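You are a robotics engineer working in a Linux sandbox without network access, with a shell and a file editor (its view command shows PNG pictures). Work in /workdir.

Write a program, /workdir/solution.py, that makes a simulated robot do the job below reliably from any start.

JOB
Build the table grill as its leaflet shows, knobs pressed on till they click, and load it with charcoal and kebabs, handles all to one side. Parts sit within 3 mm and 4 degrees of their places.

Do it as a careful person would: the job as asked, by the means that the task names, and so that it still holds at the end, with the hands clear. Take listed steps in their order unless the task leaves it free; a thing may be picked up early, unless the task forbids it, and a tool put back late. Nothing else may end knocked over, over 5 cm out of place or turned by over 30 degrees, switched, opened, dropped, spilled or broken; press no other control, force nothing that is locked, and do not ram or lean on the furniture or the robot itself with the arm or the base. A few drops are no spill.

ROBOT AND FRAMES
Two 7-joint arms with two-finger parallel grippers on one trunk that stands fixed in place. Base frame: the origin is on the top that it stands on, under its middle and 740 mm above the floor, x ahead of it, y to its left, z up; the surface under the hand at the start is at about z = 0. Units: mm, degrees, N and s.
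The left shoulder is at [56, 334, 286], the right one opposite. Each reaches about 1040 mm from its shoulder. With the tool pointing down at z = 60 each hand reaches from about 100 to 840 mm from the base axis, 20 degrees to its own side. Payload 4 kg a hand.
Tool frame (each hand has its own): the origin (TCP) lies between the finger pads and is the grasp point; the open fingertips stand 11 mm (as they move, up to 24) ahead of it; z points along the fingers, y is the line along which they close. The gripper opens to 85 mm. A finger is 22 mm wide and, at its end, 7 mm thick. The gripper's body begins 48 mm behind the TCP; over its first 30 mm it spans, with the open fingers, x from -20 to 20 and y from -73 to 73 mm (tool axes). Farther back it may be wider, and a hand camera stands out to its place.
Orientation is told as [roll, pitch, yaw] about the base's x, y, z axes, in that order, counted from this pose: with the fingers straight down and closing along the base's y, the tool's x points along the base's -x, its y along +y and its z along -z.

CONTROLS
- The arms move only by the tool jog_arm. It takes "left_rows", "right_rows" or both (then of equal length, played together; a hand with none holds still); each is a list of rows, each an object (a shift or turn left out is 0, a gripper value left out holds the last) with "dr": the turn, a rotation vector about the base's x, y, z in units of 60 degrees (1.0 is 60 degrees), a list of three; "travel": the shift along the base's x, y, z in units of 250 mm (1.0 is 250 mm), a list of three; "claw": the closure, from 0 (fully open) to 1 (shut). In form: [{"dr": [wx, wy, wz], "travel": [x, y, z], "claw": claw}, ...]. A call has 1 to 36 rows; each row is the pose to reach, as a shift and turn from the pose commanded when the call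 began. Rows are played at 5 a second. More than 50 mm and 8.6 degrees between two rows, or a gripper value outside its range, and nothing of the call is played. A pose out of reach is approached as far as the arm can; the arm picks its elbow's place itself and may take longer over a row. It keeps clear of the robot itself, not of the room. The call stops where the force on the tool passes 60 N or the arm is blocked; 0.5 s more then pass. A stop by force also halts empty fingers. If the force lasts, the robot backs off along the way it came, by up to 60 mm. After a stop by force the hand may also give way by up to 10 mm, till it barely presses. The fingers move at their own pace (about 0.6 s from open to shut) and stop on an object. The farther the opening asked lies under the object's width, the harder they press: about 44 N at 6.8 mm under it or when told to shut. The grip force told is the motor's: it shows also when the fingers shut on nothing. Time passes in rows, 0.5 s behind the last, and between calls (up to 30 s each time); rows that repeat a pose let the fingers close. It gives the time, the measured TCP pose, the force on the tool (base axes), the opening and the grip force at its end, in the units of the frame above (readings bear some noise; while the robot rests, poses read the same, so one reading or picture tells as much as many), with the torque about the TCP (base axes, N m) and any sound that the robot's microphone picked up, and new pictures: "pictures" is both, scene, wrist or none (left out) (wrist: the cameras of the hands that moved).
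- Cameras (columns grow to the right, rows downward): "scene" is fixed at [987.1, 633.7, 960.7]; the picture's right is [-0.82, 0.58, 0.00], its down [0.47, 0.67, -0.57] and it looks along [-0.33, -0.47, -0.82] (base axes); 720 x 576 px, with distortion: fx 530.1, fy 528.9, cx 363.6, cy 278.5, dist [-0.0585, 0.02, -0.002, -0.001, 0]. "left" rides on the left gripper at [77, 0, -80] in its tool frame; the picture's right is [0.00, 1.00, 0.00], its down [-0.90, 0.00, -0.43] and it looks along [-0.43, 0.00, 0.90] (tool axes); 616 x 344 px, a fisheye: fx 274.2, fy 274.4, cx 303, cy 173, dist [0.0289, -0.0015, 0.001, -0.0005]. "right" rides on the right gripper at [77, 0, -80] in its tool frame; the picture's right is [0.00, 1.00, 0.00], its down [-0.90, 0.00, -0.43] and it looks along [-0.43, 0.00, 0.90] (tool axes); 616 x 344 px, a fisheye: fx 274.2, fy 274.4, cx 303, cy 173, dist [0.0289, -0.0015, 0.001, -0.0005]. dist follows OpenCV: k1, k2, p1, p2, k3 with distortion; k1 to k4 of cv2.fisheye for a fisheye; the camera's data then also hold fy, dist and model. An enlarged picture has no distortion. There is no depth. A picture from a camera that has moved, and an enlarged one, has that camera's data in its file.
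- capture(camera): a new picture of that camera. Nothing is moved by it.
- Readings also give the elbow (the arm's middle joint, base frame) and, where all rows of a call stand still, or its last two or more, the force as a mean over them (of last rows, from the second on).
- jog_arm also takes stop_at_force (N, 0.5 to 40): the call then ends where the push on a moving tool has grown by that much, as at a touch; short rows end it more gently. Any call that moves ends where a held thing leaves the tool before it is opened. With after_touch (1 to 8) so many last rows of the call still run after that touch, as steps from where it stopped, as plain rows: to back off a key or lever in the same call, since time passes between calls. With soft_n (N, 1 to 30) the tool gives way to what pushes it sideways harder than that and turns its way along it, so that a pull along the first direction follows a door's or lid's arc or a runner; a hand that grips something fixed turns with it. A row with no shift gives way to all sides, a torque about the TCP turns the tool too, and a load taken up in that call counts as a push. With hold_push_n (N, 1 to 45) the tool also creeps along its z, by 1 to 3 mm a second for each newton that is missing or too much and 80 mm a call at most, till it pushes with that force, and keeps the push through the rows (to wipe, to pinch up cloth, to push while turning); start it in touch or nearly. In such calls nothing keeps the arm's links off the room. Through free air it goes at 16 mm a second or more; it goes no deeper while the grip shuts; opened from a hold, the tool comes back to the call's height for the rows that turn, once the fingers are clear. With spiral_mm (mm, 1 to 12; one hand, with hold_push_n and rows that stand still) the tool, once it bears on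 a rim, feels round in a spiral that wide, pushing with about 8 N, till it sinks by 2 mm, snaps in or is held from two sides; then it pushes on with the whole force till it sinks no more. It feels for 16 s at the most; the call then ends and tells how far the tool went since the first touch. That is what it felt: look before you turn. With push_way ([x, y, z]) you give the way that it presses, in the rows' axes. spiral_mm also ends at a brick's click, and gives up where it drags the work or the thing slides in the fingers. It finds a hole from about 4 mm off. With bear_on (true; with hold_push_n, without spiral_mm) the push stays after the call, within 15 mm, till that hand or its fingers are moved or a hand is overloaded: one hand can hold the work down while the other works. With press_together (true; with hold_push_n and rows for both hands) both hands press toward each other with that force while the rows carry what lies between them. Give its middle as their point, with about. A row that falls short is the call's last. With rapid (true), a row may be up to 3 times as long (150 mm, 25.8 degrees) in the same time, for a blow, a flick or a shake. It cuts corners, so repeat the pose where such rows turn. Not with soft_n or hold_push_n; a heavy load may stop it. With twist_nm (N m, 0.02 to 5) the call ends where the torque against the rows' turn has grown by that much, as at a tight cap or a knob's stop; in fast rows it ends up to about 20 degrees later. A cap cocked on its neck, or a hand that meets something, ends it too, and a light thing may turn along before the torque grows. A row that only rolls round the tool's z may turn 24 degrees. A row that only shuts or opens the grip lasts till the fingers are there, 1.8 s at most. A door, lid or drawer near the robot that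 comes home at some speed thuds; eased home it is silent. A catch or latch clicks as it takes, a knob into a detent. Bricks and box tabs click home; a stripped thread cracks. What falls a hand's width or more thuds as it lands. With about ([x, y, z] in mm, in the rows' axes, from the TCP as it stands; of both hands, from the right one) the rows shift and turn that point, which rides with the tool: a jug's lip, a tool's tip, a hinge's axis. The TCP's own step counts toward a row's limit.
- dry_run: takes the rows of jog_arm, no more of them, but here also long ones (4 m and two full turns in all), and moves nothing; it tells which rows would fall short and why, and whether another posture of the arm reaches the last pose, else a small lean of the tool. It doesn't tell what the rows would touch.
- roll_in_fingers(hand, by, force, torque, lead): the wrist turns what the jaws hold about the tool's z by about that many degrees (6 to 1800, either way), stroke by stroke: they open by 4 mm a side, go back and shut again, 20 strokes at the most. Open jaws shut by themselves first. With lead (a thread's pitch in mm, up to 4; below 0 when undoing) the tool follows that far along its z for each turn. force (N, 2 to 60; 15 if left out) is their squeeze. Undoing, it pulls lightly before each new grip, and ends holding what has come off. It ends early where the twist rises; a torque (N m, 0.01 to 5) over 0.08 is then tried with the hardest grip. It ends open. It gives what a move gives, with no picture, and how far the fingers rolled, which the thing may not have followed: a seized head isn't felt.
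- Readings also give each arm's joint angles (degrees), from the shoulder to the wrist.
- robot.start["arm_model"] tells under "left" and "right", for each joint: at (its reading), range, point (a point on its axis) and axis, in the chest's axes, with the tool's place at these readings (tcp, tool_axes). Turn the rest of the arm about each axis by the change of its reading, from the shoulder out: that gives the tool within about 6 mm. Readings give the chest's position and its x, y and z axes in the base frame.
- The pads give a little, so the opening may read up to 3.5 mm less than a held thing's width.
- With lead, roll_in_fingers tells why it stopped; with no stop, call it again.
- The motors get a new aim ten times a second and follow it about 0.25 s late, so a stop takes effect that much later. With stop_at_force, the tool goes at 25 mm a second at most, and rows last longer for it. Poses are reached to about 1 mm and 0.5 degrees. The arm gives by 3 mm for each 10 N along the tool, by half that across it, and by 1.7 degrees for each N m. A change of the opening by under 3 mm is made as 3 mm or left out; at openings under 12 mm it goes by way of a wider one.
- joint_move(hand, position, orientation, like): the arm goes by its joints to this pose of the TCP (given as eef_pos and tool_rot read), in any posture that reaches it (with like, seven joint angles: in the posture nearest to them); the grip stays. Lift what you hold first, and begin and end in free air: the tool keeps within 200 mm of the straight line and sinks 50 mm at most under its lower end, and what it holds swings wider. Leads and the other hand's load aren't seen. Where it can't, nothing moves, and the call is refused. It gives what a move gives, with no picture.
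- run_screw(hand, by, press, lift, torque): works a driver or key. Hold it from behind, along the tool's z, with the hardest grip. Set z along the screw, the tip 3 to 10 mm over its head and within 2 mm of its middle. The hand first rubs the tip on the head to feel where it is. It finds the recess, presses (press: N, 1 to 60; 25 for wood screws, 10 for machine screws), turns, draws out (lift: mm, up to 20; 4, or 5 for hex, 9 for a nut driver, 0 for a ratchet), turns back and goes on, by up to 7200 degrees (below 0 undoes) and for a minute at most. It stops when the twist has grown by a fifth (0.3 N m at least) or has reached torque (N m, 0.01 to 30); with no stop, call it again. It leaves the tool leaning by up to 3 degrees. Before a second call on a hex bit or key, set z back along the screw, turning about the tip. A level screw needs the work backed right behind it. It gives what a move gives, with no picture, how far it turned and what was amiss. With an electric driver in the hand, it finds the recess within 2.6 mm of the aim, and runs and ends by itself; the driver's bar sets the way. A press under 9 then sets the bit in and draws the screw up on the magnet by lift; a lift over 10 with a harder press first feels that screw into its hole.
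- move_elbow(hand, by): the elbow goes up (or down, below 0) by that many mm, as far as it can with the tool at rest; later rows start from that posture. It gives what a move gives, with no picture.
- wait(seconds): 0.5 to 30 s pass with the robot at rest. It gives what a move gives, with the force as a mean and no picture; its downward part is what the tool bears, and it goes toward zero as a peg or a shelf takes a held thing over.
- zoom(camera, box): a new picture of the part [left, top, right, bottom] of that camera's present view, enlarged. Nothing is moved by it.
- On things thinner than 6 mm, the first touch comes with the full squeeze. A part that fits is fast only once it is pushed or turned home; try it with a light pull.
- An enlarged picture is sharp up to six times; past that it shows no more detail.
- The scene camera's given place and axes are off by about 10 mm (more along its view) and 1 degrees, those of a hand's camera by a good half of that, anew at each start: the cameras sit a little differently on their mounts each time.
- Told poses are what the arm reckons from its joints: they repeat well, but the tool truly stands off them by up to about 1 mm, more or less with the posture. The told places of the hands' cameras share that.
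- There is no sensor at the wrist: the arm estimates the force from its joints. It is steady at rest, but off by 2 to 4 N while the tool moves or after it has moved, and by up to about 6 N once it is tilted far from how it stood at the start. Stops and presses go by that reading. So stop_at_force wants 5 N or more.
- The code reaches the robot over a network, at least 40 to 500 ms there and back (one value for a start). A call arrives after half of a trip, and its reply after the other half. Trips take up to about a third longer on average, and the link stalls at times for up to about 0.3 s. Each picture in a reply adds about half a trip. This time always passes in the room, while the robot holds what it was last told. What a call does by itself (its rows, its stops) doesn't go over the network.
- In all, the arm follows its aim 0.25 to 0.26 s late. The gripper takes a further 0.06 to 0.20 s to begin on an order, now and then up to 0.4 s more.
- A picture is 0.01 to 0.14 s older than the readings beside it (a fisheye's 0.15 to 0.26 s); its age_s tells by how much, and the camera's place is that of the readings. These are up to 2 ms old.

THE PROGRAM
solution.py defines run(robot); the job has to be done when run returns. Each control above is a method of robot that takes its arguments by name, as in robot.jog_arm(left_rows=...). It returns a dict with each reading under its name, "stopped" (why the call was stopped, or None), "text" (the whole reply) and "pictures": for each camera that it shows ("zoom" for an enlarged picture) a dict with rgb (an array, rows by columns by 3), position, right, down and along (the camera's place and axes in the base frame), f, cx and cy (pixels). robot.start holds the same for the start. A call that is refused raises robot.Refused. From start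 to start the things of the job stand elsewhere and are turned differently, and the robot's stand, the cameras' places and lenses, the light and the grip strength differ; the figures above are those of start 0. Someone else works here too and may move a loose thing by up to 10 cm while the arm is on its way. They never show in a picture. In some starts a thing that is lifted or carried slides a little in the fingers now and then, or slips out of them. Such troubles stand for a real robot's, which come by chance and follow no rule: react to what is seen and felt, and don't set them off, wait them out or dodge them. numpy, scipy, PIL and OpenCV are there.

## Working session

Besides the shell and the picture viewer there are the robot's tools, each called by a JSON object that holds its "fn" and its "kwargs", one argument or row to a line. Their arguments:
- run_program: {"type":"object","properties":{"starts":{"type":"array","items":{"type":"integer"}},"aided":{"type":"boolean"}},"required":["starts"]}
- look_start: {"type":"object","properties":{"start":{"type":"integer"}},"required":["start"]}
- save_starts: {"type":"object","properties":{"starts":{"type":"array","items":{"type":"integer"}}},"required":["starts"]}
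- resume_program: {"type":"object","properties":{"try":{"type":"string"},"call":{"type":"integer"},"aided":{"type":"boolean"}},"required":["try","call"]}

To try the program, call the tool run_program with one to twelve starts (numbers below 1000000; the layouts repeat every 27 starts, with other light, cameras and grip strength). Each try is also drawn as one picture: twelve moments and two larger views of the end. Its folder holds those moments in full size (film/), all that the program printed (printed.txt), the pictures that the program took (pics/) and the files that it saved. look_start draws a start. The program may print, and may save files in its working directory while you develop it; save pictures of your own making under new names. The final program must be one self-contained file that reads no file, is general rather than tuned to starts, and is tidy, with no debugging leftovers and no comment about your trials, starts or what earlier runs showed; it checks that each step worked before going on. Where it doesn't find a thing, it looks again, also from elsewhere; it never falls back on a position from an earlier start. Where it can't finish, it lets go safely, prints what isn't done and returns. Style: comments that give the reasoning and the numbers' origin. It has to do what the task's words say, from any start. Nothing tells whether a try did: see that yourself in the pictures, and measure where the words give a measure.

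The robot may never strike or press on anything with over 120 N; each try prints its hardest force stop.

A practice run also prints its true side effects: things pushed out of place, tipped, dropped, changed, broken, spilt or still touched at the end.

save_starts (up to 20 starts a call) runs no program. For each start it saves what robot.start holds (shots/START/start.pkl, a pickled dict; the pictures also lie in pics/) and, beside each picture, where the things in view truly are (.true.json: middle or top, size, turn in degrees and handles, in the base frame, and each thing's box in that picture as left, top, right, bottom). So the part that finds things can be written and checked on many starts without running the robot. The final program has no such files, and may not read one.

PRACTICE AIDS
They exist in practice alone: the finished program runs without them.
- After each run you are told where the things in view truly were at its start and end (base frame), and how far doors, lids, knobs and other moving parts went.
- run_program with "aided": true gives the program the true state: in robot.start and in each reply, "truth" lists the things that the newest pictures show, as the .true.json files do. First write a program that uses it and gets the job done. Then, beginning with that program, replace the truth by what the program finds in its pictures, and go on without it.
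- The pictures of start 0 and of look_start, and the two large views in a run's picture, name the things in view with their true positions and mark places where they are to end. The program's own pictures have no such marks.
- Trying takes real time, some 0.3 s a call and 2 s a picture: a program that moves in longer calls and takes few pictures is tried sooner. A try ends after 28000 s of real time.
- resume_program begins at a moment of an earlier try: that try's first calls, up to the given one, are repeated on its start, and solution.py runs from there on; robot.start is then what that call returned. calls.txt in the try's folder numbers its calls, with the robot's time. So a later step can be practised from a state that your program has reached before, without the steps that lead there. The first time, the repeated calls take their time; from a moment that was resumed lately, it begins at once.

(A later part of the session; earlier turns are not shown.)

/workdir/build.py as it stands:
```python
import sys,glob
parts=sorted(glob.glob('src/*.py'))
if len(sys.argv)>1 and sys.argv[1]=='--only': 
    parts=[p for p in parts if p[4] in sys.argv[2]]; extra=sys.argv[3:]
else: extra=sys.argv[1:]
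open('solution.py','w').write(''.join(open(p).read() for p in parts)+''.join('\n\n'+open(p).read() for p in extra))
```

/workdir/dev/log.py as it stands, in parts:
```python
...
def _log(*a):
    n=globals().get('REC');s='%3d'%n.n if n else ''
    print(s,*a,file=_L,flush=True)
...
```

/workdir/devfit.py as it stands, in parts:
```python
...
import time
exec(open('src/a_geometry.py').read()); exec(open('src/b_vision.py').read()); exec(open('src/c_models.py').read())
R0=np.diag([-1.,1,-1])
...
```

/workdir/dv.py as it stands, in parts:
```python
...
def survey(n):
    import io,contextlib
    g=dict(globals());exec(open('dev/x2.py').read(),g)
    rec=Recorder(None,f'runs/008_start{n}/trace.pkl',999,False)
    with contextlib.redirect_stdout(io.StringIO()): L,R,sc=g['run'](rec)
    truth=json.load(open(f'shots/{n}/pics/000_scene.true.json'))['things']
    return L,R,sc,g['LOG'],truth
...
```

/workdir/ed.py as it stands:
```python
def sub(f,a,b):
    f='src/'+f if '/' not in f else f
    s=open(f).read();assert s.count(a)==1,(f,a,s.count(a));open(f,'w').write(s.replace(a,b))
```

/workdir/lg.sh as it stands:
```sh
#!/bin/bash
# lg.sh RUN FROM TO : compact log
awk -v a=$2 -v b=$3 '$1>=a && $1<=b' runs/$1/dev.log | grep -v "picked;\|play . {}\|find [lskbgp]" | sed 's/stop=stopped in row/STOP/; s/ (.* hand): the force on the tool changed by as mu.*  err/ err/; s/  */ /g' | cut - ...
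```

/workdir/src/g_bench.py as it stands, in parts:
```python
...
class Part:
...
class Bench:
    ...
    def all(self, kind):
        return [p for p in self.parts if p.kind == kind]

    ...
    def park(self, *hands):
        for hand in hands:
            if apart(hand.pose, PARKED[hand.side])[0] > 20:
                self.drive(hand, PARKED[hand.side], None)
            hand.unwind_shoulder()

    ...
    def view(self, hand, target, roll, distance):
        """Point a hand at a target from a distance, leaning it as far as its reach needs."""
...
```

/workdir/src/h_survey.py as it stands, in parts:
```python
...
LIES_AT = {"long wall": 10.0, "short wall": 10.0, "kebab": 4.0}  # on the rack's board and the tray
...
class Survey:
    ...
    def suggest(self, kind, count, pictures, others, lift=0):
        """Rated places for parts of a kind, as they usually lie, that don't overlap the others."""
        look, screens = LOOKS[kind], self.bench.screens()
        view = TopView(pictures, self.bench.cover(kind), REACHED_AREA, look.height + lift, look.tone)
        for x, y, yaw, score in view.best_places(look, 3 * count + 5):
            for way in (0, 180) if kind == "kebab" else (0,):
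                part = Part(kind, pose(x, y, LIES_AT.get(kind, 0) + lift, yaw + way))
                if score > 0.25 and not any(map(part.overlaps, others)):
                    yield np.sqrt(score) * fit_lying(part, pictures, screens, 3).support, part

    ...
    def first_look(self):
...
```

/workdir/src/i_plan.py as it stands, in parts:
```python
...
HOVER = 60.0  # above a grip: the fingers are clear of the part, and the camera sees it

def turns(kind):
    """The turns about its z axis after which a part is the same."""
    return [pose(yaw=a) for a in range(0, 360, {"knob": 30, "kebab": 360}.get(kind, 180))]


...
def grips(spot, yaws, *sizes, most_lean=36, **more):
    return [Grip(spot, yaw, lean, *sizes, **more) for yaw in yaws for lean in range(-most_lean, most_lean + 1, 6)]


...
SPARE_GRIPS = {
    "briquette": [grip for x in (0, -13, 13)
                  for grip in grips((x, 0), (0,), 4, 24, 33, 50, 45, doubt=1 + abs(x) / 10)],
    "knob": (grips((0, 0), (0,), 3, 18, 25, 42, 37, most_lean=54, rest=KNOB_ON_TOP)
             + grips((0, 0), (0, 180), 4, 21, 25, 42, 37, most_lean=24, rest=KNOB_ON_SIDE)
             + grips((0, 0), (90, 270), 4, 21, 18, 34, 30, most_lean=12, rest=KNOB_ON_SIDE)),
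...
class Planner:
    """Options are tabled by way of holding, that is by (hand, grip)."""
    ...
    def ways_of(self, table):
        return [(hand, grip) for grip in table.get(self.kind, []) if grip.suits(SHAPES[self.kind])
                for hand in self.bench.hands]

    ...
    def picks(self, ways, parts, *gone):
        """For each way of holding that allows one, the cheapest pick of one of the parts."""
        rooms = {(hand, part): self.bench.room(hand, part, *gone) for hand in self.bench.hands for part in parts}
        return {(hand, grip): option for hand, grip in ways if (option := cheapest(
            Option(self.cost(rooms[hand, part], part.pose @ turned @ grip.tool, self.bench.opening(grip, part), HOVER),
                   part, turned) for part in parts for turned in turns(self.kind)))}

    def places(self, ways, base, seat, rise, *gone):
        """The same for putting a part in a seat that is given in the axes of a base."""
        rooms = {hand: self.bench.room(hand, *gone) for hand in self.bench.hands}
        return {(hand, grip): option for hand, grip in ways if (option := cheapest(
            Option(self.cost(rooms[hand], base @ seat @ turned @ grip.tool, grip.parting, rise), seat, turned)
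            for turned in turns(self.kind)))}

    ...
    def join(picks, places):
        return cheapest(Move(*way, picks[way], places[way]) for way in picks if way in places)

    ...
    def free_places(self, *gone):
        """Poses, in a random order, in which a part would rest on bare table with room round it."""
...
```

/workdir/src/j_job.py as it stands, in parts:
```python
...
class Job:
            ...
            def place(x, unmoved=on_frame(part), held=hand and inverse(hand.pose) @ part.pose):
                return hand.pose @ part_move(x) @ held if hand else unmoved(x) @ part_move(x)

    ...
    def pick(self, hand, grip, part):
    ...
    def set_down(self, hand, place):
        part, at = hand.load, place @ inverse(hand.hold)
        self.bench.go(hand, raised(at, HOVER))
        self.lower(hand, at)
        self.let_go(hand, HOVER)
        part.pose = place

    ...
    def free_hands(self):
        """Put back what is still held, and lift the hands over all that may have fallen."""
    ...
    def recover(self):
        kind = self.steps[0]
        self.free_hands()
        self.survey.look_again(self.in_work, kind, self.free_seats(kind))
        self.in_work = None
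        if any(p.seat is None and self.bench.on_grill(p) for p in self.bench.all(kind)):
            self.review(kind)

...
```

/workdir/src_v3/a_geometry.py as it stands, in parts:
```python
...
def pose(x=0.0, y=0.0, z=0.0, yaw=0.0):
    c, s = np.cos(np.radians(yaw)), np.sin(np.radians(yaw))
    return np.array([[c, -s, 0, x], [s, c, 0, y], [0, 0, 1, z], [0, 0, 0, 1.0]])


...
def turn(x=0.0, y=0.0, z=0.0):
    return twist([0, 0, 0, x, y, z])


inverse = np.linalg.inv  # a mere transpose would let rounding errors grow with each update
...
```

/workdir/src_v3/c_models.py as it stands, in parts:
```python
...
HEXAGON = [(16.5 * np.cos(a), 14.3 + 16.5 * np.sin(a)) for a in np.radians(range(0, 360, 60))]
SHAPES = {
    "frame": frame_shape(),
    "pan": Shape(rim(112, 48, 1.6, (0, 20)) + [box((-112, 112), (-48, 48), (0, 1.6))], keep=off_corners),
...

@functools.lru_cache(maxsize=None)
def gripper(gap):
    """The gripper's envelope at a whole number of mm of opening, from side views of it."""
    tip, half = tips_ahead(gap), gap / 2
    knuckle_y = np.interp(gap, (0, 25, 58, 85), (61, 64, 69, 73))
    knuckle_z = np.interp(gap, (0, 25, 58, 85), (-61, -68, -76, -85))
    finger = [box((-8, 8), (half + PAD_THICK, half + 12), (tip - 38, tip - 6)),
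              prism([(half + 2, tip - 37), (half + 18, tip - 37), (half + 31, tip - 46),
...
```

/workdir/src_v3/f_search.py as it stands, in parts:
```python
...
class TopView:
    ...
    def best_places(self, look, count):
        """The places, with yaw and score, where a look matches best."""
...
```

View /workdir/view/v.png

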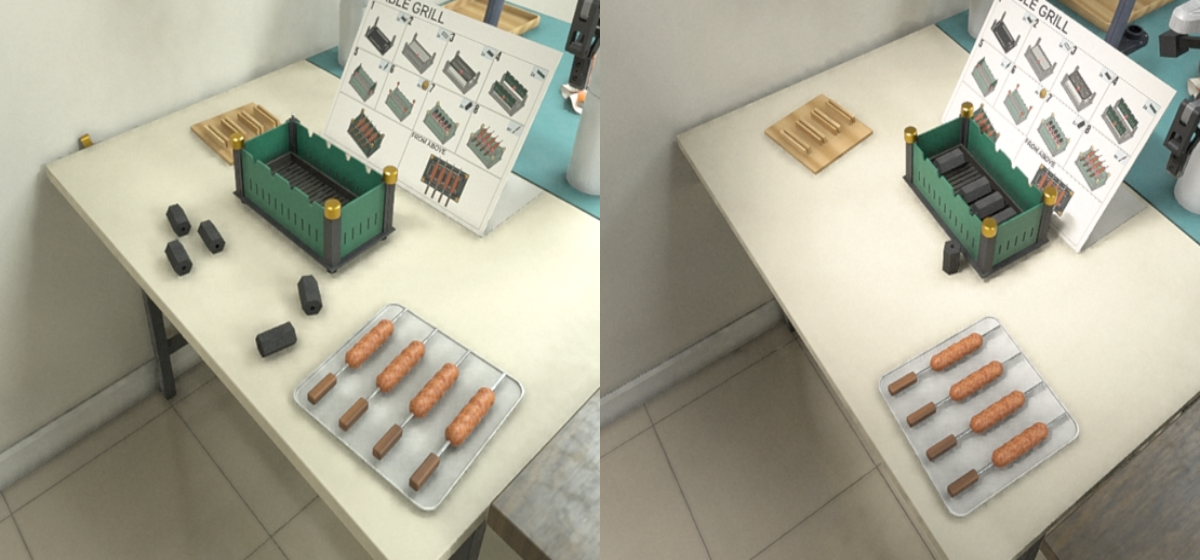

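```bash
cd /workdir && cat mock.py dev/trace.py resume.sh; cat src/f_search.py; ./lg.sh 036_start78 560 630 170 | head -50
```

```text
# runs solution.py offline against a recorded trace (replays as long as the calls agree)
import sys,os,runpy
run=os.path.abspath(sys.argv[1]);os.makedirs('/tmp/mock',exist_ok=True);sol=os.path.abspath('solution.py');os.chdir('/tmp/mock')
g={'__name__':'m'};exec(compile(open(sol).read(),sol,'exec'),g)
g['REC']=g['Recorder'](None,run+'/trace.pkl',int(sys.argv[2]) if len(sys.argv)>2 else 99999,False)
try: g['_run'](g['REC'])
except g['EndOfRecord'] as e: print('end of record',e)
# ---- development only: records every call; can replay an earlier record first ----
import pickle as _pk, time as _tm, os as _os
np.set_printoptions(precision=2,suppress=True,linewidth=170)
def _pack(r):
    r=dict(r)
    if 'pictures' in r: r['pictures']={k:{**p,'rgb':cv2.imencode('.png',np.ascontiguousarray(p['rgb']),[cv2.IMWRITE_PNG_COMPRESSION,1])[1]} for k,p in r['pictures'].items()}
    return r
def _unpack(r):
    r=dict(r)
    if 'pictures' in r: r['pictures']={k:{**p,'rgb':cv2.imdecode(p['rgb'],1)} for k,p in r['pictures'].items()}
    return r
def _records(f):
    out=[]
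    with open(f,'rb') as h:
        while True:
            try: out.append(_pk.load(h))
            except Exception: return out
class EndOfRecord(BaseException): pass
class Recorder:
    def __init__(s,robot,old=None,upto=0,write=True):
        s.robot=robot;s.n=0;s.old=_records(old)[:upto+1] if old else []
        s.Refused=robot.Refused if robot else type('Refused',(Exception,),{})
        s.f=open('trace.pkl','wb') if write else None
        s.start=_unpack(s.old[0][2]) if s.old else robot.start
        s.last=s.start;s._put('start',{},s.start)
    def _put(s,name,kw,r):
        if s.f: _pk.dump((name,kw,_pack(r)),s.f);s.f.flush()
    def __getattr__(s,name):
        def call(**kw):
            s.n+=1
            if s.n<len(s.old):
                if s.old[s.n][0]!=name: raise EndOfRecord(f'call {s.n}: {name} but recorded {s.old[s.n][0]}')
                kw,r=s.old[s.n][1],_unpack(s.old[s.n][2])
            elif s.robot is None: raise EndOfRecord(f'call {s.n}: {name} {str(kw)[:200]}')
            else: r=getattr(s.robot,name)(**kw)
            s._put(name,kw,r);s.last=r
            if '_truth' in globals(): _truth(r)
            return r
        return call
REPLAY=None
_run=run
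def run(robot):
    global REC
    REC=Recorder(robot,*(REPLAY or ()))
    t=_tm.time()
    try: _run(REC)
    finally: print('real %.0f s, cpu %.0f s, %d calls'%(_tm.time()-t,_tm.process_time(),REC.n))
#!/bin/bash
# resume.sh RUN CALL : build a solution that replays the recorded calls, then goes on live
python build.py dev/log.py dev/trace.py && sed -i "s#^REPLAY=None#REPLAY=('/workdir/runs/$1/trace.pkl',$2)#" solution.py


# ----------------------------------------------------------------------------
# Finding things. Pictures from several sides are laid onto a level plane; what
# lies at that height falls together, and the rest smears out.
# ----------------------------------------------------------------------------
REACHED_AREA = np.array([(110.0, -480.0), (930.0, 640.0)])  # all that the arms reach ahead


def ramp(value, zero, one):
    return np.clip((value - zero) / (one - zero), 0, 1)


def tones(picture, colours):
    """How much colours look like each material. They are taken relative to the table's,
    the commonest bright colour, which cancels exposure and colour cast."""
    if not hasattr(picture, "white"):
        spots = box(*(np.arange(a, b, 20) for a, b in REACHED_AREA.T), (0,))
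        seen = picture.sample(picture.project(spots[in_view(picture, spots)])[None])[0]
        picture.white = np.median(seen[seen.mean(1) >= np.percentile(seen.mean(1), 60)], 0)
    r, g, b = np.moveaxis(colours / picture.white, -1, 0)
    light = (r + g + b) / 3
    red, yellow = (r - g) / (light + 0.1), (g - b) / (light + 0.1)
    neutral = ramp(np.abs(red), 0.14, 0.07) * ramp(yellow, 0.16, 0.08)
    return {"black": ramp(light, 0.72, 0.52) * neutral,
            "coal": ramp(light, 0.55, 0.38) * neutral,
            "steel": np.maximum(ramp(light, 0.9, 0.7), ramp(yellow, -0.02, -0.07)) * ramp(light, 0.3, 0.45) * neutral,
            "green": ramp(red, -0.06, -0.14) * ramp(yellow, 0.0, 0.06),
            "meat": ramp(red, 0.2, 0.33) * ramp(yellow, 0.45, 0.33),
            "brass": ramp(yellow, 0.22, 0.4)}


class Cover:
    """What makes the tone at a point no evidence: a thing before it, or one of that tone behind it."""

    def __init__(self, screens, alike):
        self.screens, self.alike = screens, alike

    def hide(self, points, eye):
        return self.screens.hide(points, eye) | self.alike.hide(points + 150 * unit(points - eye), eye)


def in_view(picture, points, screens=Solids()):
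    local = apply(inverse(picture.pose), points)
    # The fisheye's picture fades to black about 60 degrees off its axis.
    seen = picture.holds(picture.pixels(local), 2) & (unit(local)[:, 2] > np.cos(np.radians(58)))
    for solids in (picture.robot, screens):
        seen[seen] = ~solids.hide(points[seen], picture.pose[:3, 3])
    return seen


def tone_at(points, tone, pictures, cover):
    """The mean of a tone at some points, over the pictures that show them, and how many do."""
    total, views = np.zeros(len(points)), np.zeros(len(points))
    for picture in pictures:
        seen = in_view(picture, points, cover)
        columns, rows = np.rint(picture.project(points[seen])).astype(int).T
        total[seen] += tones(picture, picture.smooth[rows, columns])[tone]
        views += seen
    return total / np.maximum(views, 1), views


class TopView:
    """The mean tones and edge directions of some pictures on the plane at a height."""

    STEP = 2.0

    def __init__(self, pictures, cover, area, height, tone):
        self.corner = area[0]
        xs, ys = (np.arange(a, b, self.STEP) for a, b in area.T)
        grid = np.stack(np.meshgrid(xs, ys, [height], indexing="ij"), -1)[:, :, 0]
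        coarse = grid[1::3, 1::3]
        total, self.views = np.zeros(grid.shape, np.float32), np.zeros(grid.shape[:2], np.float32)
        for picture in pictures:
            seen = in_view(picture, coarse.reshape(-1, 3), cover).reshape(coarse.shape[:2])
            if seen.any():
                seen = cv2.resize(seen.astype(np.float32), self.views.shape[::-1]) > 0.99
                colours = picture.sample(picture.project(grid))
                level = np.log(colours + 40)
                gx, gy = np.gradient(level, axis=(0, 1))
                # Edge directions are doubled, so that both sides of a line add up.
                doubled = np.mean((gx + 1j * gy) ** 2, -1)
                edge = doubled / (np.abs(doubled) + 0.04 ** 2)
                total += seen[..., None] * np.dstack([tones(picture, colours)[tone], edge.real, edge.imag])
                self.views += seen
        total /= np.maximum(self.views, 1)[..., None]
        self.tone, self.edges = total[..., 0].copy(), total[..., 1] + 1j * total[..., 2]

    def best_places(self, look, count):
        """The places, with yaw and score, where a look matches best."""
        best, yaws = np.zeros(self.views.shape, np.float32), np.zeros(self.views.shape)
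        for yaw in look.yaws:
            score = look.score(self, yaw)
            yaws[score > best], best = yaw, np.maximum(best, score)
        peaks = np.argwhere((best == cv2.dilate(best, np.ones((9, 9), np.uint8))) & (best > 0.15))
        peaks = sorted(map(tuple, peaks), key=lambda p: -best[p])[:count]
        return [(*(self.corner + self.STEP * np.array(p)), yaws[p], best[p]) for p in peaks]


class Look:
    """How a part looks from above: a rectangle of one tone at some height, with edges
    along all its sides, and with other tones in a margin round it."""

    def __init__(self, tone, height, length, width, margin=8.0):
        self.tone, self.height, self.margin = tone, height, margin
        self.half = np.array([length, width]) / 2
        # From one yaw to the next, the rectangle's ends move by 5 mm.
        self.yaws = np.linspace(0, 180, int(np.pi * length / 10), endpoint=False)

    def score(self, view, yaw):
        def mean(layer, where):
            return cv2.filter2D(layer, -1, np.float32(where / where.sum()), borderType=cv2.BORDER_CONSTANT)

        reach = int((np.linalg.norm(self.half) + self.margin) / view.STEP) + 3
        steps = np.arange(-reach, reach + 1) * view.STEP
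        z = (steps[:, None] + 1j * steps) * np.exp(-1j * np.radians(yaw))
        past_end, past_side = np.abs(z.real) - self.half[0], np.abs(z.imag) - self.half[1]
        outside = np.maximum(past_end, past_side)
        tone = mean(view.tone, outside < 0)
        if self.margin:
            tone *= 1 - mean(view.tone, (outside > 3) & (outside < 3 + self.margin))
        across = np.float32((view.edges * np.exp(-2j * np.radians(yaw))).real)
        border = np.abs(outside) < 3
        sides = [mean(-across, border & (past_side > past_end) & (s * z.imag > 0)) for s in (-1, 1)]
        if self.half[1] > 5:  # a wall is too thin to show its ends
            sides += [mean(across, border & (past_side <= past_end) & (s * z.real > 0)) for s in (-1, 1)]
        edges = np.prod(np.maximum(sides, 0.02), 0) ** (1 / len(sides))
        return np.sqrt(np.maximum(tone, 0) * edges)


LOOKS = {
    "frame": Look("black", PLATE_TOP, 274, 154),
    "pan": Look("steel", 19, 224, 96, margin=0),
    "grate": Look("black", 24, 224, 96),
    "long wall": Look("green", 94, 235, 4),
    "short wall": Look("green", 96, 116, 4),
    "kebab": Look("meat", 17, 96, 23),
    "briquette": Look("coal", 20, 54, 30),
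    "knob": Look("brass", 14, 22, 22),
}
567 frame again [-0.0 0.0 -0.0 -0.0 -0.0 0.0] 0.81
567 is_there True leaflet [356.1 77.9 0.0 | 0.5 0.0] 0.57 0.52 tone 0.91
567 suggest briquette 0 0.43[552.8 182.9 -8.5] 0.39[369.7 210.6 90.5]
567 suggest briquette 20 0.37[565.0 177.7 41.4] 0.30[559.5 188.4 137.5]
567 suggest briquette 45 0.44[481.3 194.2 -3.0] 0.43[468.3 10.7 -4.1]
567 suggest briquette 70 0.38[484.2 199.2 -2.5] 0.36[476.6 33.2 -3.8]
576 inspect True briquette [481.3 194.2 45.0 | -3.0 0.0] -> [482.0 206.1 31.1 | -3.9 7.8] 0.82/40 0.73/44 0.91/43 across 0.56 tone 0.70 merit 158 clear False cpu 268
585 inspect False briquette [552.8 182.9 0.0 | -8.5 0.0] -> [534.8 177.4 -9.1 | -17.8 27.2] 0.44/45 0.42/62 0.20/54 across 0.36 tone 0.89 merit -94 clear False cpu 270
595 inspect True briquette [468.3 10.7 45.0 | -4.1 0.0] -> [467.5 5.7 41.3 | -3.4 15.1] 0.77/86 0.78/87 0.63/90 across 0.41 tone 0.80 merit 121 clear False cpu 272
595 PICK briquette left [688.1 96.7 0.0 | 172.6 0.0] lean 0 / 0 w 54 cpu 274
598 locate 6.1 [-0.7 -3.5 -4.9] 0.88/96 across 1.00
599 locate 0.1 [0.1 0.0 0.0] 0.88/95 across 1.00
600 play l [9.0] err [0.2 -0.2 1.1] F [1.0 2.1 1.7] M [-3.0 2.7 -0.2] gap 72.5 G 0
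601 locate 0.2 [0.1 0.1 0.1] 0.95/86 across 1.00
602 to [-84.0 0.0 42.5 | 90.0 0.0]
603 ~ charcoal briquette [452.0 21.0 155.0 86.0 0.0]
605 measure in hand [-0.0 -0.3 -0.9 0.1 0.7 0.1] F [0.9 2.5 -0.5] frame [-0.7 -0.2 -0.0 0.0] 0.99/76 0.82/60 1.00/46 1.00/46 0.88/68 0.87/336 0.97/95 1.00/97 1.00/33 1.00
606 ~ charcoal briquette [453.0 20.0 149.0 86.0 1.0]
607 ~ charcoal briquette [452.0 20.0 56.0 86.0 1.0]
607 play l [9.0] err [0.2 0.1 1.3] F [0.6 1.8 4.6] M [-2.1 3.2 -0.4] gap 53.9 G 32
611 measure SEATED [-1.1 0.3 0.2 0.1 -0.1 0.1] TRUE [-0.1 -1.9 -0.8] (meas [-0.2 -1.1 0.2]) tilt 0 frame [-0.4 0.1 -0.3 -0.0] 1.00/94 0.66/35 1.00/47 1.00/46 1.00/27 0.93
611 PICK briquette right [660.2 -83.3 0.0 | 149.2 0.0] lean 6 / 6 w 54 cpu 276
614 locate 1.2 [0.0 1.0 0.6] 1.00/94 across 1.00
615 play r [9.0] err [0.3 -0.1 0.3] F [-1.1 -1.0 3.0] M [-1.0 -2.4 -0.6] gap 72.5 G 0
616 locate 0.6 [0.3 0.5 -0.0] 0.98/86 across 0.97
617 to [84.0 0.0 42.5 | 90.0 0.0]
618 ~ charcoal briquette [462.0 188.0 154.0 -94.0 0.0]
620 measure in hand [-0.8 0.1 0.3 -0.0 -0.4 -0.0] F [-3.0 -1.4 0.7] frame [0.5 -0.4 -0.2 0.0] 0.96/75 0.85/179 1.00/27 0.97/30 1.00/35 0.96/67 0.84/327 0.97/94 0.97/34 1.
621 ~ charcoal briquette [463.0 188.0 149.0 -94.0 0.0]
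622 ~ charcoal briquette [464.0 188.0 56.0 -94.0 0.0]
622 play r [9.0] err [0.7 -0.5 0.5] F [-2.3 -0.8 2.5] M [-2.0 -4.4 -0.4] gap 53.9 G 32
626 measure SEATED [-1.2 -0.4 -0.1 -0.2 -0.0 0.3] TRUE [0.3 -1.1 -0.8] (meas [0.3 -1.2 -0.1]) tilt 0 frame [-0.0 0.2 0.4 -0.0] 0.97/94 0.91/176 1.00/22 1.00/23 1.00/35 0.
626 PICK briquette right [755.3 -43.7 0.0 | -165.0 0.0] lean 18 / 18 w 33 cpu 305
628 locate 1.5 [1.2 0.6 0.4] 0.84/102 across 0.59
629 play r [9.0] err [0.2 -0.1 0.0] F [-3.1 -0.6 2.5] M [-2.6 -4.2 -0.9] gap 49.9 G 0
630 locate 0.2 [0.1 -0.2 0.0] 0.95/102 across 0.72
```

```bash
cd /workdir && cat > /tmp/e3.py <<'E'
from ed import sub
sub('c_models.py','''SHAPES = {
''','''BRIQUETTE_ON_END = pose(z=27) @ turn(y=90) @ pose(z=-14.3)
SHAPES = {
''')
sub('h_survey.py','''        for x, y, yaw, score in view.best_places(look, 3 * count + 5):
            for way in (0, 180) if kind == "kebab" else (0,):
                part = Part(kind, pose(x, y, LIES_AT.get(kind, 0) + lift, yaw + way))
''','''        ways = [pose(z=LIES_AT.get(kind, 0) + lift, yaw=yaw) for yaw in ((0, 180) if kind == "kebab" else (0,))]
        if kind == "briquette" and lift == 20:  # one that stands on its end shows at that height too
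            ways += [pose(yaw=yaw) @ BRIQUETTE_ON_END for yaw in (0, 20, 40)]
        for x, y, yaw, score in view.best_places(look, 3 * count + 5):
            for way in ways:
                part = Part(kind, pose(x, y, 0, yaw) @ way)
''')
sub('i_plan.py','''def turns(kind):
    """The turns about its z axis after which a part is the same."""
    return [pose(yaw=a) for a in range(0, 360, {"knob": 30, "kebab": 360}.get(kind, 180))]
''','''@functools.lru_cache(maxsize=None)
def turns(kind):
    """The turns after which a part is the same."""
    yaws = range(0, 360, {"knob": 30, "kebab": 360}.get(kind, 180))
    rolls, middle = range(0, 360, 60 if kind == "briquette" else 360), pose(z=SHAPES[kind].middle[2])
    return [middle @ turn(x=roll) @ pose(yaw=yaw) @ inverse(middle) for roll in rolls for yaw in yaws]
''')
sub('i_plan.py','''    "briquette": [grip for x in (0, -13, 13)
                  for grip in grips((x, 0), (0,), 4, 24, 33, 50, 45, doubt=1 + abs(x) / 10)],
''','''    "briquette": ([grip for x in (0, -13, 13)
                   for grip in grips((x, 0), (0,), 4, 24, 33, 50, 45, doubt=1 + abs(x) / 10)]
                  + grips((0, 0), (0,), 32, 50, 33, 50, 45, most_lean=54, doubt=4, rest=BRIQUETTE_ON_END)),
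''')
E
python /tmp/e3.py && cat > dev/stand.py <<'E'
# ---- development only: stands two briquettes on their ends, then lets the job go on ----
_work=Job.work
def _stand(j):
    j.survey.first_look();b=j.bench;j.steps=['pan','grate','briquette']
    for part in b.all('briquette')[1:4:2]:
        pl=Planner(b,'briquette');ways=[w for w in pl.ways_of(SPARE_GRIPS) if w[1].doubt==4];picks=pl.picks(ways,[part])
        ms=[m for T in itertools.islice(pl.free_places(),40) if (m:=pl.join(picks,pl.places(picks,pose(),T@BRIQUETTE_ON_END,HOVER)))]
        if not ms: _log('no way to stand it');continue
        m=sorted(ms,key=lambda m:m.cost)[len(ms)//2];part.pose=part.pose@m.pick.turned;j.pick(m.hand,m.grip,part);j.set_down(m.hand,m.place.item@m.place.turned)
        b.parts.remove(part);b.holders.append(part)
    j.free_hands();b.park(*b.hands);b.holders=[h for h in b.holders if h.kind!='briquette']
    j.recover();_work(j)
Job.work=_stand
E
python build.py dev/log.py dev/trace.py && time python mock.py runs/036_start78 570 2>&1 | tail -3; grep -n "suggest briq" /tmp/mock/dev.log | tail -4; grep PICK /tmp/mock/dev.log | tail -3; grep PICK runs/036_start78/dev.log | awk '$1<570' | tail -3
```

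```text
Not done: 1 x pan, 1 x grate, 2 x long wall, 2 x short wall, 4 x knob, 5 x briquette, 4 x kebab
end of record call 57: zoom but recorded jog_arm
9: 50 suggest briquette 0 0.77[688.1 96.7 172.6] 0.75[703.1 188.2 8.0] 0.73[755.3 -43.7 15.0] 0.73[660.2 -83.3 149.2] 0.67[776.5 43.3 0.6] 0.48[767.1 43.1 0.9]
 50 PICK pan right [769.0 -212.2 0.0 | 92.4 0.0] lean 12 / 12 w 1.6 cpu 42
513 PICK knob left [688.7 64.6 13.0 | 161.8 90.0] lean 0 / 90 w 18 cpu 255
522 PICK knob left [460.0 521.1 12.5 | 57.4 90.0] lean 42 / 48 w 25 cpu 256
539 PICK briquette left [703.1 188.2 0.0 | 8.0 0.0] lean 0 / 0 w 54 cpu 258
real	0m35.751s
user	0m43.483s
sys	0m0.307s
```

```bash
cd /workdir && python build.py dev/log.py dev/trace.py dev/stand.py
```

```text
(no output)
```

{"fn": "run_program", "kwargs": {
  "starts": [46,80,81,82],
  "aided": true
}}

```text
start 46: the program ran to its end; ended at 590 s after 223 calls; force stops 0; side effects: none; picture: runs/037_start46/film.png
truly, at the start (base frame, mm): black grill frame middle [481.0, 75.0, 60.0], turned -104.0 degrees; steel ash pan middle [782.0, -239.0, 10.0], turned 89.0 degrees; iron coal grate middle [433.0, 362.0, 13.0], turned 91.0 degrees; long grill wall middle [578.0, -248.0, 55.0], turned 88.0 degrees; short grill wall middle [662.0, -252.0, 55.0], turned 88.0 degrees; long grill wall middle [536.0, -247.0, 55.0], turned 88.0 degrees; short grill wall middle [620.0, -250.0, 55.0], turned 88.0 degrees; charcoal briquette middle [663.0, -49.0, 14.0], turned 70.0 degrees; charcoal briquette middle [814.0, 100.0, 14.0], turned -36.0 degrees; charcoal briquette middle [738.0, 100.0, 14.0], turned -83.0 degrees; charcoal briquette middle [684.0, 221.0, 14.0], turned 79.0 degrees; charcoal briquette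 middle [785.0, 177.0, 14.0], turned 67.0 degrees; seekh kebab middle [693.0, 316.0, 16.0], turned 88.0 degrees; seekh kebab middle [695.0, 372.0, 16.0], turned 88.0 degrees; seekh kebab middle [697.0, 428.0, 16.0], turned 88.0 degrees; seekh kebab middle [699.0, 484.0, 16.0], turned 88.0 degrees
truly, at the end (base frame, mm): black grill frame middle [481.0, 75.0, 60.0], turned -104.0 degrees; steel ash pan middle [481.0, 75.0, 28.0], turned 76.0 degrees; iron coal grate middle [482.0, 75.0, 45.0], turned -104.0 degrees; long grill wall middle [578.0, -248.0, 55.0], turned 88.0 degrees; short grill wall middle [662.0, -252.0, 55.0], turned 88.0 degrees; long grill wall middle [536.0, -247.0, 55.0], turned 88.0 degrees; short grill wall middle [620.0, -250.0, 55.0], turned 88.0 degrees; charcoal briquette middle [472.0, 36.0, 56.0], turned 76.0 degrees; charcoal briquette middle [501.0, 157.0, 56.0], turned 76.0 degrees; charcoal briquette middle [491.0, 116.0, 56.0], turned 76.0 degrees; charcoal briquette middle [461.0, -6.0, 56.0], turned 75.0 degrees; charcoal briquette middle [482.0, 76.0, 56.0], turned 76.0 degrees; seekh kebab middle [693.0, 316.0, 16.0], turned 88.0 degrees; seekh kebab middle [695.0, 372.0, 16.0], turned 88.0 degrees; seekh kebab middle [697.0, 428.0, 16.0], turned 88.0 degrees; seekh kebab middle [699.0, 484.0, 16.0], turned 88.0 degrees
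The grill is built and loaded.
real 664 s, cpu 95 s, 223 calls

start 80: the program ran to its end; ended at 732 s after 267 calls; force stops 0; side effects: none; picture: runs/037_start80/film.png
truly, at the start (base frame, mm): black grill frame middle [519.0, 67.0, 60.0], turned 89.0 degrees; steel ash pan middle [762.0, -307.0, 10.0], turned 84.0 degrees; iron coal grate middle [472.0, 407.0, 13.0], turned -80.0 degrees; long grill wall middle [573.0, -212.0, 55.0], turned 90.0 degrees; short grill wall middle [657.0, -212.0, 55.0], turned 90.0 degrees; long grill wall middle [531.0, -212.0, 55.0], turned 90.0 degrees; short grill wall middle [615.0, -212.0, 55.0], turned 90.0 degrees; charcoal briquette middle [725.0, -146.0, 14.0], turned -60.0 degrees; charcoal briquette middle [804.0, -76.0, 14.0], turned 169.0 degrees; charcoal briquette middle [710.0, 233.0, 14.0], turned 70.0 degrees; charcoal briquette middle [781.0, 101.0, 14.0], turned 72.0 degrees; charcoal briquette middle [777.0, 205.0, 14.0], turned 180.0 degrees; seekh kebab middle [686.0, 320.0, 16.0], turned 87.0 degrees; seekh kebab middle [689.0, 376.0, 16.0], turned 87.0 degrees; seekh kebab middle [692.0, 432.0, 16.0], turned 87.0 degrees; seekh kebab middle [695.0, 488.0, 16.0], turned 87.0 degrees
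truly, at the end (base frame, mm): black grill frame middle [519.0, 67.0, 60.0], turned 89.0 degrees; steel ash pan middle [519.0, 67.0, 28.0], turned 89.0 degrees; iron coal grate middle [518.0, 66.0, 45.0], turned 89.0 degrees; long grill wall middle [573.0, -212.0, 55.0], turned 90.0 degrees; short grill wall middle [657.0, -212.0, 55.0], turned 90.0 degrees; long grill wall middle [531.0, -212.0, 55.0], turned 90.0 degrees; short grill wall middle [615.0, -212.0, 55.0], turned 90.0 degrees; charcoal briquette middle [518.0, 67.0, 56.0], turned -92.0 degrees; charcoal briquette middle [520.0, 151.0, 56.0], turned -91.0 degrees; charcoal briquette middle [519.0, 110.0, 56.0], turned 89.0 degrees; charcoal briquette middle [518.0, 26.0, 56.0], turned -91.0 degrees; charcoal briquette middle [517.0, -17.0, 56.0], turned 89.0 degrees; seekh kebab middle [686.0, 320.0, 16.0], turned 87.0 degrees; seekh kebab middle [689.0, 376.0, 16.0], turned 87.0 degrees; seekh kebab middle [692.0, 432.0, 16.0], turned 87.0 degrees; seekh kebab middle [695.0, 488.0, 16.0], turned 87.0 degrees
The grill is built and loaded.
real 803 s, cpu 118 s, 267 calls

start 81: the program ran to its end; ended at 538 s after 222 calls; force stops 0; side effects: none; picture: runs/037_start81/film.png
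truly, at the start (base frame, mm): black grill frame middle [524.0, 100.0, 60.0], turned 94.0 degrees; steel ash pan middle [761.0, -270.0, 10.0], turned 88.0 degrees; iron coal grate middle [460.0, 417.0, 13.0], turned 78.0 degrees; long grill wall middle [547.0, -181.0, 55.0], turned 106.0 degrees; short grill wall middle [628.0, -158.0, 55.0], turned 106.0 degrees; long grill wall middle [507.0, -192.0, 55.0], turned 106.0 degrees; short grill wall middle [588.0, -170.0, 55.0], turned 106.0 degrees; charcoal briquette middle [805.0, -66.0, 14.0], turned -49.0 degrees; charcoal briquette middle [724.0, -65.0, 14.0], turned -52.0 degrees; charcoal briquette middle [781.0, 94.0, 14.0], turned -36.0 degrees; charcoal briquette middle [662.0, 40.0, 14.0], turned -80.0 degrees; charcoal briquette middle [800.0, 182.0, 14.0], turned -27.0 degrees; seekh kebab middle [699.0, 337.0, 16.0], turned 86.0 degrees; seekh kebab middle [702.0, 393.0, 16.0], turned 86.0 degrees; seekh kebab middle [706.0, 449.0, 16.0], turned 86.0 degrees; seekh kebab middle [710.0, 505.0, 16.0], turned 86.0 degrees
truly, at the end (base frame, mm): black grill frame middle [524.0, 100.0, 60.0], turned 94.0 degrees; steel ash pan middle [524.0, 100.0, 28.0], turned 94.0 degrees; iron coal grate middle [524.0, 100.0, 45.0], turned -86.0 degrees; long grill wall middle [547.0, -181.0, 55.0], turned 106.0 degrees; short grill wall middle [628.0, -158.0, 55.0], turned 106.0 degrees; long grill wall middle [507.0, -192.0, 55.0], turned 106.0 degrees; short grill wall middle [588.0, -170.0, 55.0], turned 106.0 degrees; charcoal briquette middle [523.0, 100.0, 56.0], turned -85.0 degrees; charcoal briquette middle [520.0, 141.0, 56.0], turned -85.0 degrees; charcoal briquette middle [517.0, 184.0, 56.0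], turned 94.0 degrees; charcoal briquette middle [530.0, 16.0, 56.0], turned -86.0 degrees; charcoal briquette middle [527.0, 58.0, 56.0], turned 94.0 degrees; seekh kebab middle [699.0, 337.0, 16.0], turned 86.0 degrees; seekh kebab middle [702.0, 393.0, 16.0], turned 86.0 degrees; seekh kebab middle [706.0, 449.0, 16.0], turned 86.0 degrees; seekh kebab middle [710.0, 505.0, 16.0], turned 86.0 degrees
The grill is built and loaded.
real 621 s, cpu 93 s, 222 calls

start 82: the program ran to its end; ended at 685 s after 257 calls; force stops 0; side effects: none; picture: runs/037_start82/film.png
truly, at the start (base frame, mm): black grill frame middle [552.0, 88.0, 60.0], turned 91.0 degrees; steel ash pan middle [733.0, -227.0, 10.0], turned 116.0 degrees; iron coal grate middle [471.0, 393.0, 13.0], turned 100.0 degrees; long grill wall middle [463.0, -226.0, 55.0], turned 91.0 degrees; short grill wall middle [547.0, -224.0, 55.0], turned 91.0 degrees; long grill wall middle [421.0, -227.0, 55.0], turned 91.0 degrees; short grill wall middle [505.0, -225.0, 55.0], turned 91.0 degrees; charcoal briquette middle [784.0, -59.0, 14.0], turned 8.0 degrees; charcoal briquette middle [742.0, 17.0, 14.0], turned 88.0 degrees; charcoal briquette middle [782.0, 97.0, 14.0], turned 76.0 degrees; charcoal briquette middle [691.0, 168.0, 14.0], turned -146.0 degrees; charcoal briquette middle [765.0, 184.0, 14.0], turned 161.0 degrees; seekh kebab middle [704.0, 285.0, 16.0], turned 92.0 degrees; seekh kebab middle [702.0, 341.0, 16.0], turned 92.0 degrees; seekh kebab middle [700.0, 397.0, 16.0], turned 92.0 degrees; seekh kebab middle [698.0, 453.0, 16.0], turned 92.0 degrees
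truly, at the end (base frame, mm): black grill frame middle [552.0, 88.0, 60.0], turned 91.0 degrees; steel ash pan middle [552.0, 87.0, 28.0], turned 91.0 degrees; iron coal grate middle [553.0, 87.0, 45.0], turned 91.0 degrees; long grill wall middle [463.0, -226.0, 55.0], turned 91.0 degrees; short grill wall middle [547.0, -224.0, 55.0], turned 91.0 degrees; long grill wall middle [421.0, -227.0, 55.0], turned 91.0 degrees; short grill wall middle [505.0, -225.0, 55.0], turned 91.0 degrees; charcoal briquette middle [552.0, 88.0, 56.0], turned 91.0 degrees; charcoal briquette middle [554.0, 4.0, 56.0], turned 91.0 degrees; charcoal briquette middle [552.0, 130.0, 56.0], turned -90.0 degrees; charcoal briquette middle [551.0, 171.0, 56.0], turned 91.0 degrees; charcoal briquette middle [554.0, 46.0, 56.0], turned 91.0 degrees; seekh kebab middle [704.0, 285.0, 16.0], turned 92.0 degrees; seekh kebab middle [702.0, 341.0, 16.0], turned 92.0 degrees; seekh kebab middle [700.0, 397.0, 16.0], turned 92.0 degrees; seekh kebab middle [698.0, 453.0, 16.0], turned 92.0 degrees
The grill is built and loaded.
real 772 s, cpu 120 s, 257 calls
```

```bash
cd /workdir && for s in 46 80 81 82; do echo == $s; grep "no way\|inspect\|down at\|TROUBLE\|PICK briq" runs/037_start$s/dev.log | sed 's/  */ /g; s/ cpu.*//' | cut -c1-170; done
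```

```text
== 46
 52 PICK briquette right [662.7 -48.2 28.6 | -20.2 180.0] lean 42 / 138 w 33
 57 down at [725.4 -68.8 27.0 | -76.3 90.0]
 61 no way to stand it
 95 inspect True briquette [743.2 -86.6 27.0 | 103.1 90.0] -> [742.8 -86.4 26.8 | 143.5 89.9] 0.87/102 0.84/102 0.95/102 across 0.79 tone 1.00 merit 380 clear True
126 PICK briquette left [683.6 221.7 0.0 | 168.8 0.0] lean 6 / 6 w 54
140 PICK briquette left [813.5 100.8 0.0 | 54.4 0.0] lean 24 / 24 w 54
154 PICK briquette left [737.8 100.3 0.0 | -172.6 0.0] lean 24 / 24 w 54
168 PICK briquette right [789.9 189.1 7.1 | 156.7 60.0] lean 48 / 12 w 54
183 PICK briquette left [742.8 -86.4 26.8 | 143.5 89.9] lean 60 / 30 w 33
191 down at [663.3 -73.6 0.0 | -61.2 0.0]
195 PICK briquette right [663.3 -73.6 0.0 | 118.8 0.0] lean 6 / 6 w 54
== 80
 52 PICK briquette left [709.9 232.7 0.0 | -20.6 0.0] lean 42 / 42 w 33
 57 down at [772.4 52.0 27.0 | -160.6 90.0]
 64 PICK briquette right [804.1 -76.2 28.6 | 79.2 180.0] lean 42 / 138 w 33
 72 down at [693.1 145.4 27.0 | -178.2 90.0]
113 inspect True briquette [769.2 36.6 27.0 | 136.7 90.0] -> [769.9 37.8 27.4 | -13.3 90.3] 0.96/102 1.00/102 0.95/102 across 0.95 tone 1.00 merit 404 clear True
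122 inspect True briquette [437.3 498.8 0.0 | 10.4 0.0] -> [455.7 498.7 -5.0 | 9.4 9.2] 0.82/50 0.84/50 0.69/59 across 0.61 tone 0.96 merit 254 clear False
133 inspect True briquette [709.1 150.2 27.0 | 114.1 90.0] -> [710.3 150.3 27.2 | -29.8 90.3] 1.00/102 0.49/102 0.99/102 across 0.92 tone 1.00 merit 242 clear True
163 PICK briquette left [776.5 204.5 0.0 | 89.7 0.0] lean 12 / 12 w 54
177 PICK briquette right [784.7 112.9 7.1 | 161.4 60.0] lean 36 / 24 w 54
193 PICK briquette right [724.5 -145.9 0.0 | -150.2 0.0] lean 6 / 6 w 54
207 PICK briquette right [761.6 61.2 27.4 | -13.3 90.0] lean 54 / 36 w 33
212 down at [739.3 -114.1 0.0 | -51.6 0.0]
216 PICK briquette right [739.3 -114.1 0.0 | 128.4 0.0] lean 12 / 12 w 54
230 PICK briquette left [711.9 175.0 27.1 | -29.8 90.0] lean 54 / 36 w 33
236 down at [450.0 342.6 0.0 | -104.0 0.0]
240 PICK briquette left [450.0 342.6 0.0 | 76.0 0.0] lean 6 / 6 w 54
== 81
 50 no way to stand it
 50 PICK briquette right [800.8 182.8 0.0 | 62.5 0.0] lean 42 / 42 w 33
 55 down at [650.0 129.5 27.0 | 150.0 90.0]
 95 inspect True briquette [650.4 101.3 27.0 | 90.6 90.0] -> [650.2 101.8 27.6 | 130.0 89.8] 0.85/102 1.00/102 0.84/102 across 0.84 tone 1.00 merit 319 clear True
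127 PICK briquette left [662.8 41.1 0.0 | -170.5 0.0] lean 6 / 6 w 54
141 PICK briquette left [782.2 95.0 0.0 | 54.2 0.0] lean 18 / 18 w 54
156 PICK briquette left [724.8 -63.9 0.0 | 38.1 0.0] lean 24 / 24 w 54
172 PICK briquette left [813.6 -74.5 7.1 | 40.9 60.0] lean 36 / 24 w 54
186 PICK briquette left [650.2 101.8 27.6 | 130.0 89.8] lean 54 / 36 w 33
191 down at [450.0 342.6 0.0 | -104.0 0.0]
195 PICK briquette left [450.0 342.6 0.0 | 76.0 0.0] lean 6 / 6 w 54
== 82
 54 PICK briquette right [766.6 183.7 28.6 | 71.3 180.0] lean 42 / 138 w 33
 59 down at [680.5 105.4 27.0 | -175.8 90.0]
 64 PICK briquette left [785.2 -59.6 28.6 | -81.8 180.0] lean 42 / 138 w 33
 70 down at [728.2 212.4 27.0 | 114.3 90.0]
108 inspect True briquette [740.5 185.2 27.0 | 112.5 90.0] -> [739.9 186.5 27.4 | -13.9 90.2] 0.90/102 0.85/102 0.84/102 across 0.77 tone 1.00 merit 408 clear True
118 inspect True briquette [704.7 93.7 27.0 | 121.6 90.0] -> [704.6 95.0 27.4 | -132.0 90.0] 0.95/97 0.91/102 0.82/102 across 0.84 tone 1.00 merit 420 clear True
150 PICK briquette left [692.2 168.4 0.0 | 123.9 0.0] lean 6 / 6 w 54
164 PICK briquette right [743.6 28.6 7.1 | 178.0 60.0] lean 48 / 12 w 54
179 PICK briquette right [786.7 108.6 7.1 | 165.4 60.0] lean 48 / 12 w 54
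193 PICK briquette left [739.9 186.5 27.4 | -13.9 90.2] lean 54 / 36 w 33
201 down at [450.0 342.6 0.0 | -104.0 0.0]
206 PICK briquette left [450.0 342.6 0.0 | 76.0 0.0] lean 6 / 6 w 54
220 PICK briquette left [702.8 119.7 27.3 | -132.0 89.9] lean 48 / 42 w 33
225 down at [450.0 342.6 0.0 | -104.0 0.0]
229 PICK briquette left [450.0 342.6 0.0 | 76.0 0.0] lean 6 / 6 w 54
```

```bash
cd /workdir && python build.py dev/log.py dev/trace.py && df -h /workdir | tail -1 && du -sh runs
```

```text
/dev/vda        252G   16G   66G  19% /
14G	runs
```

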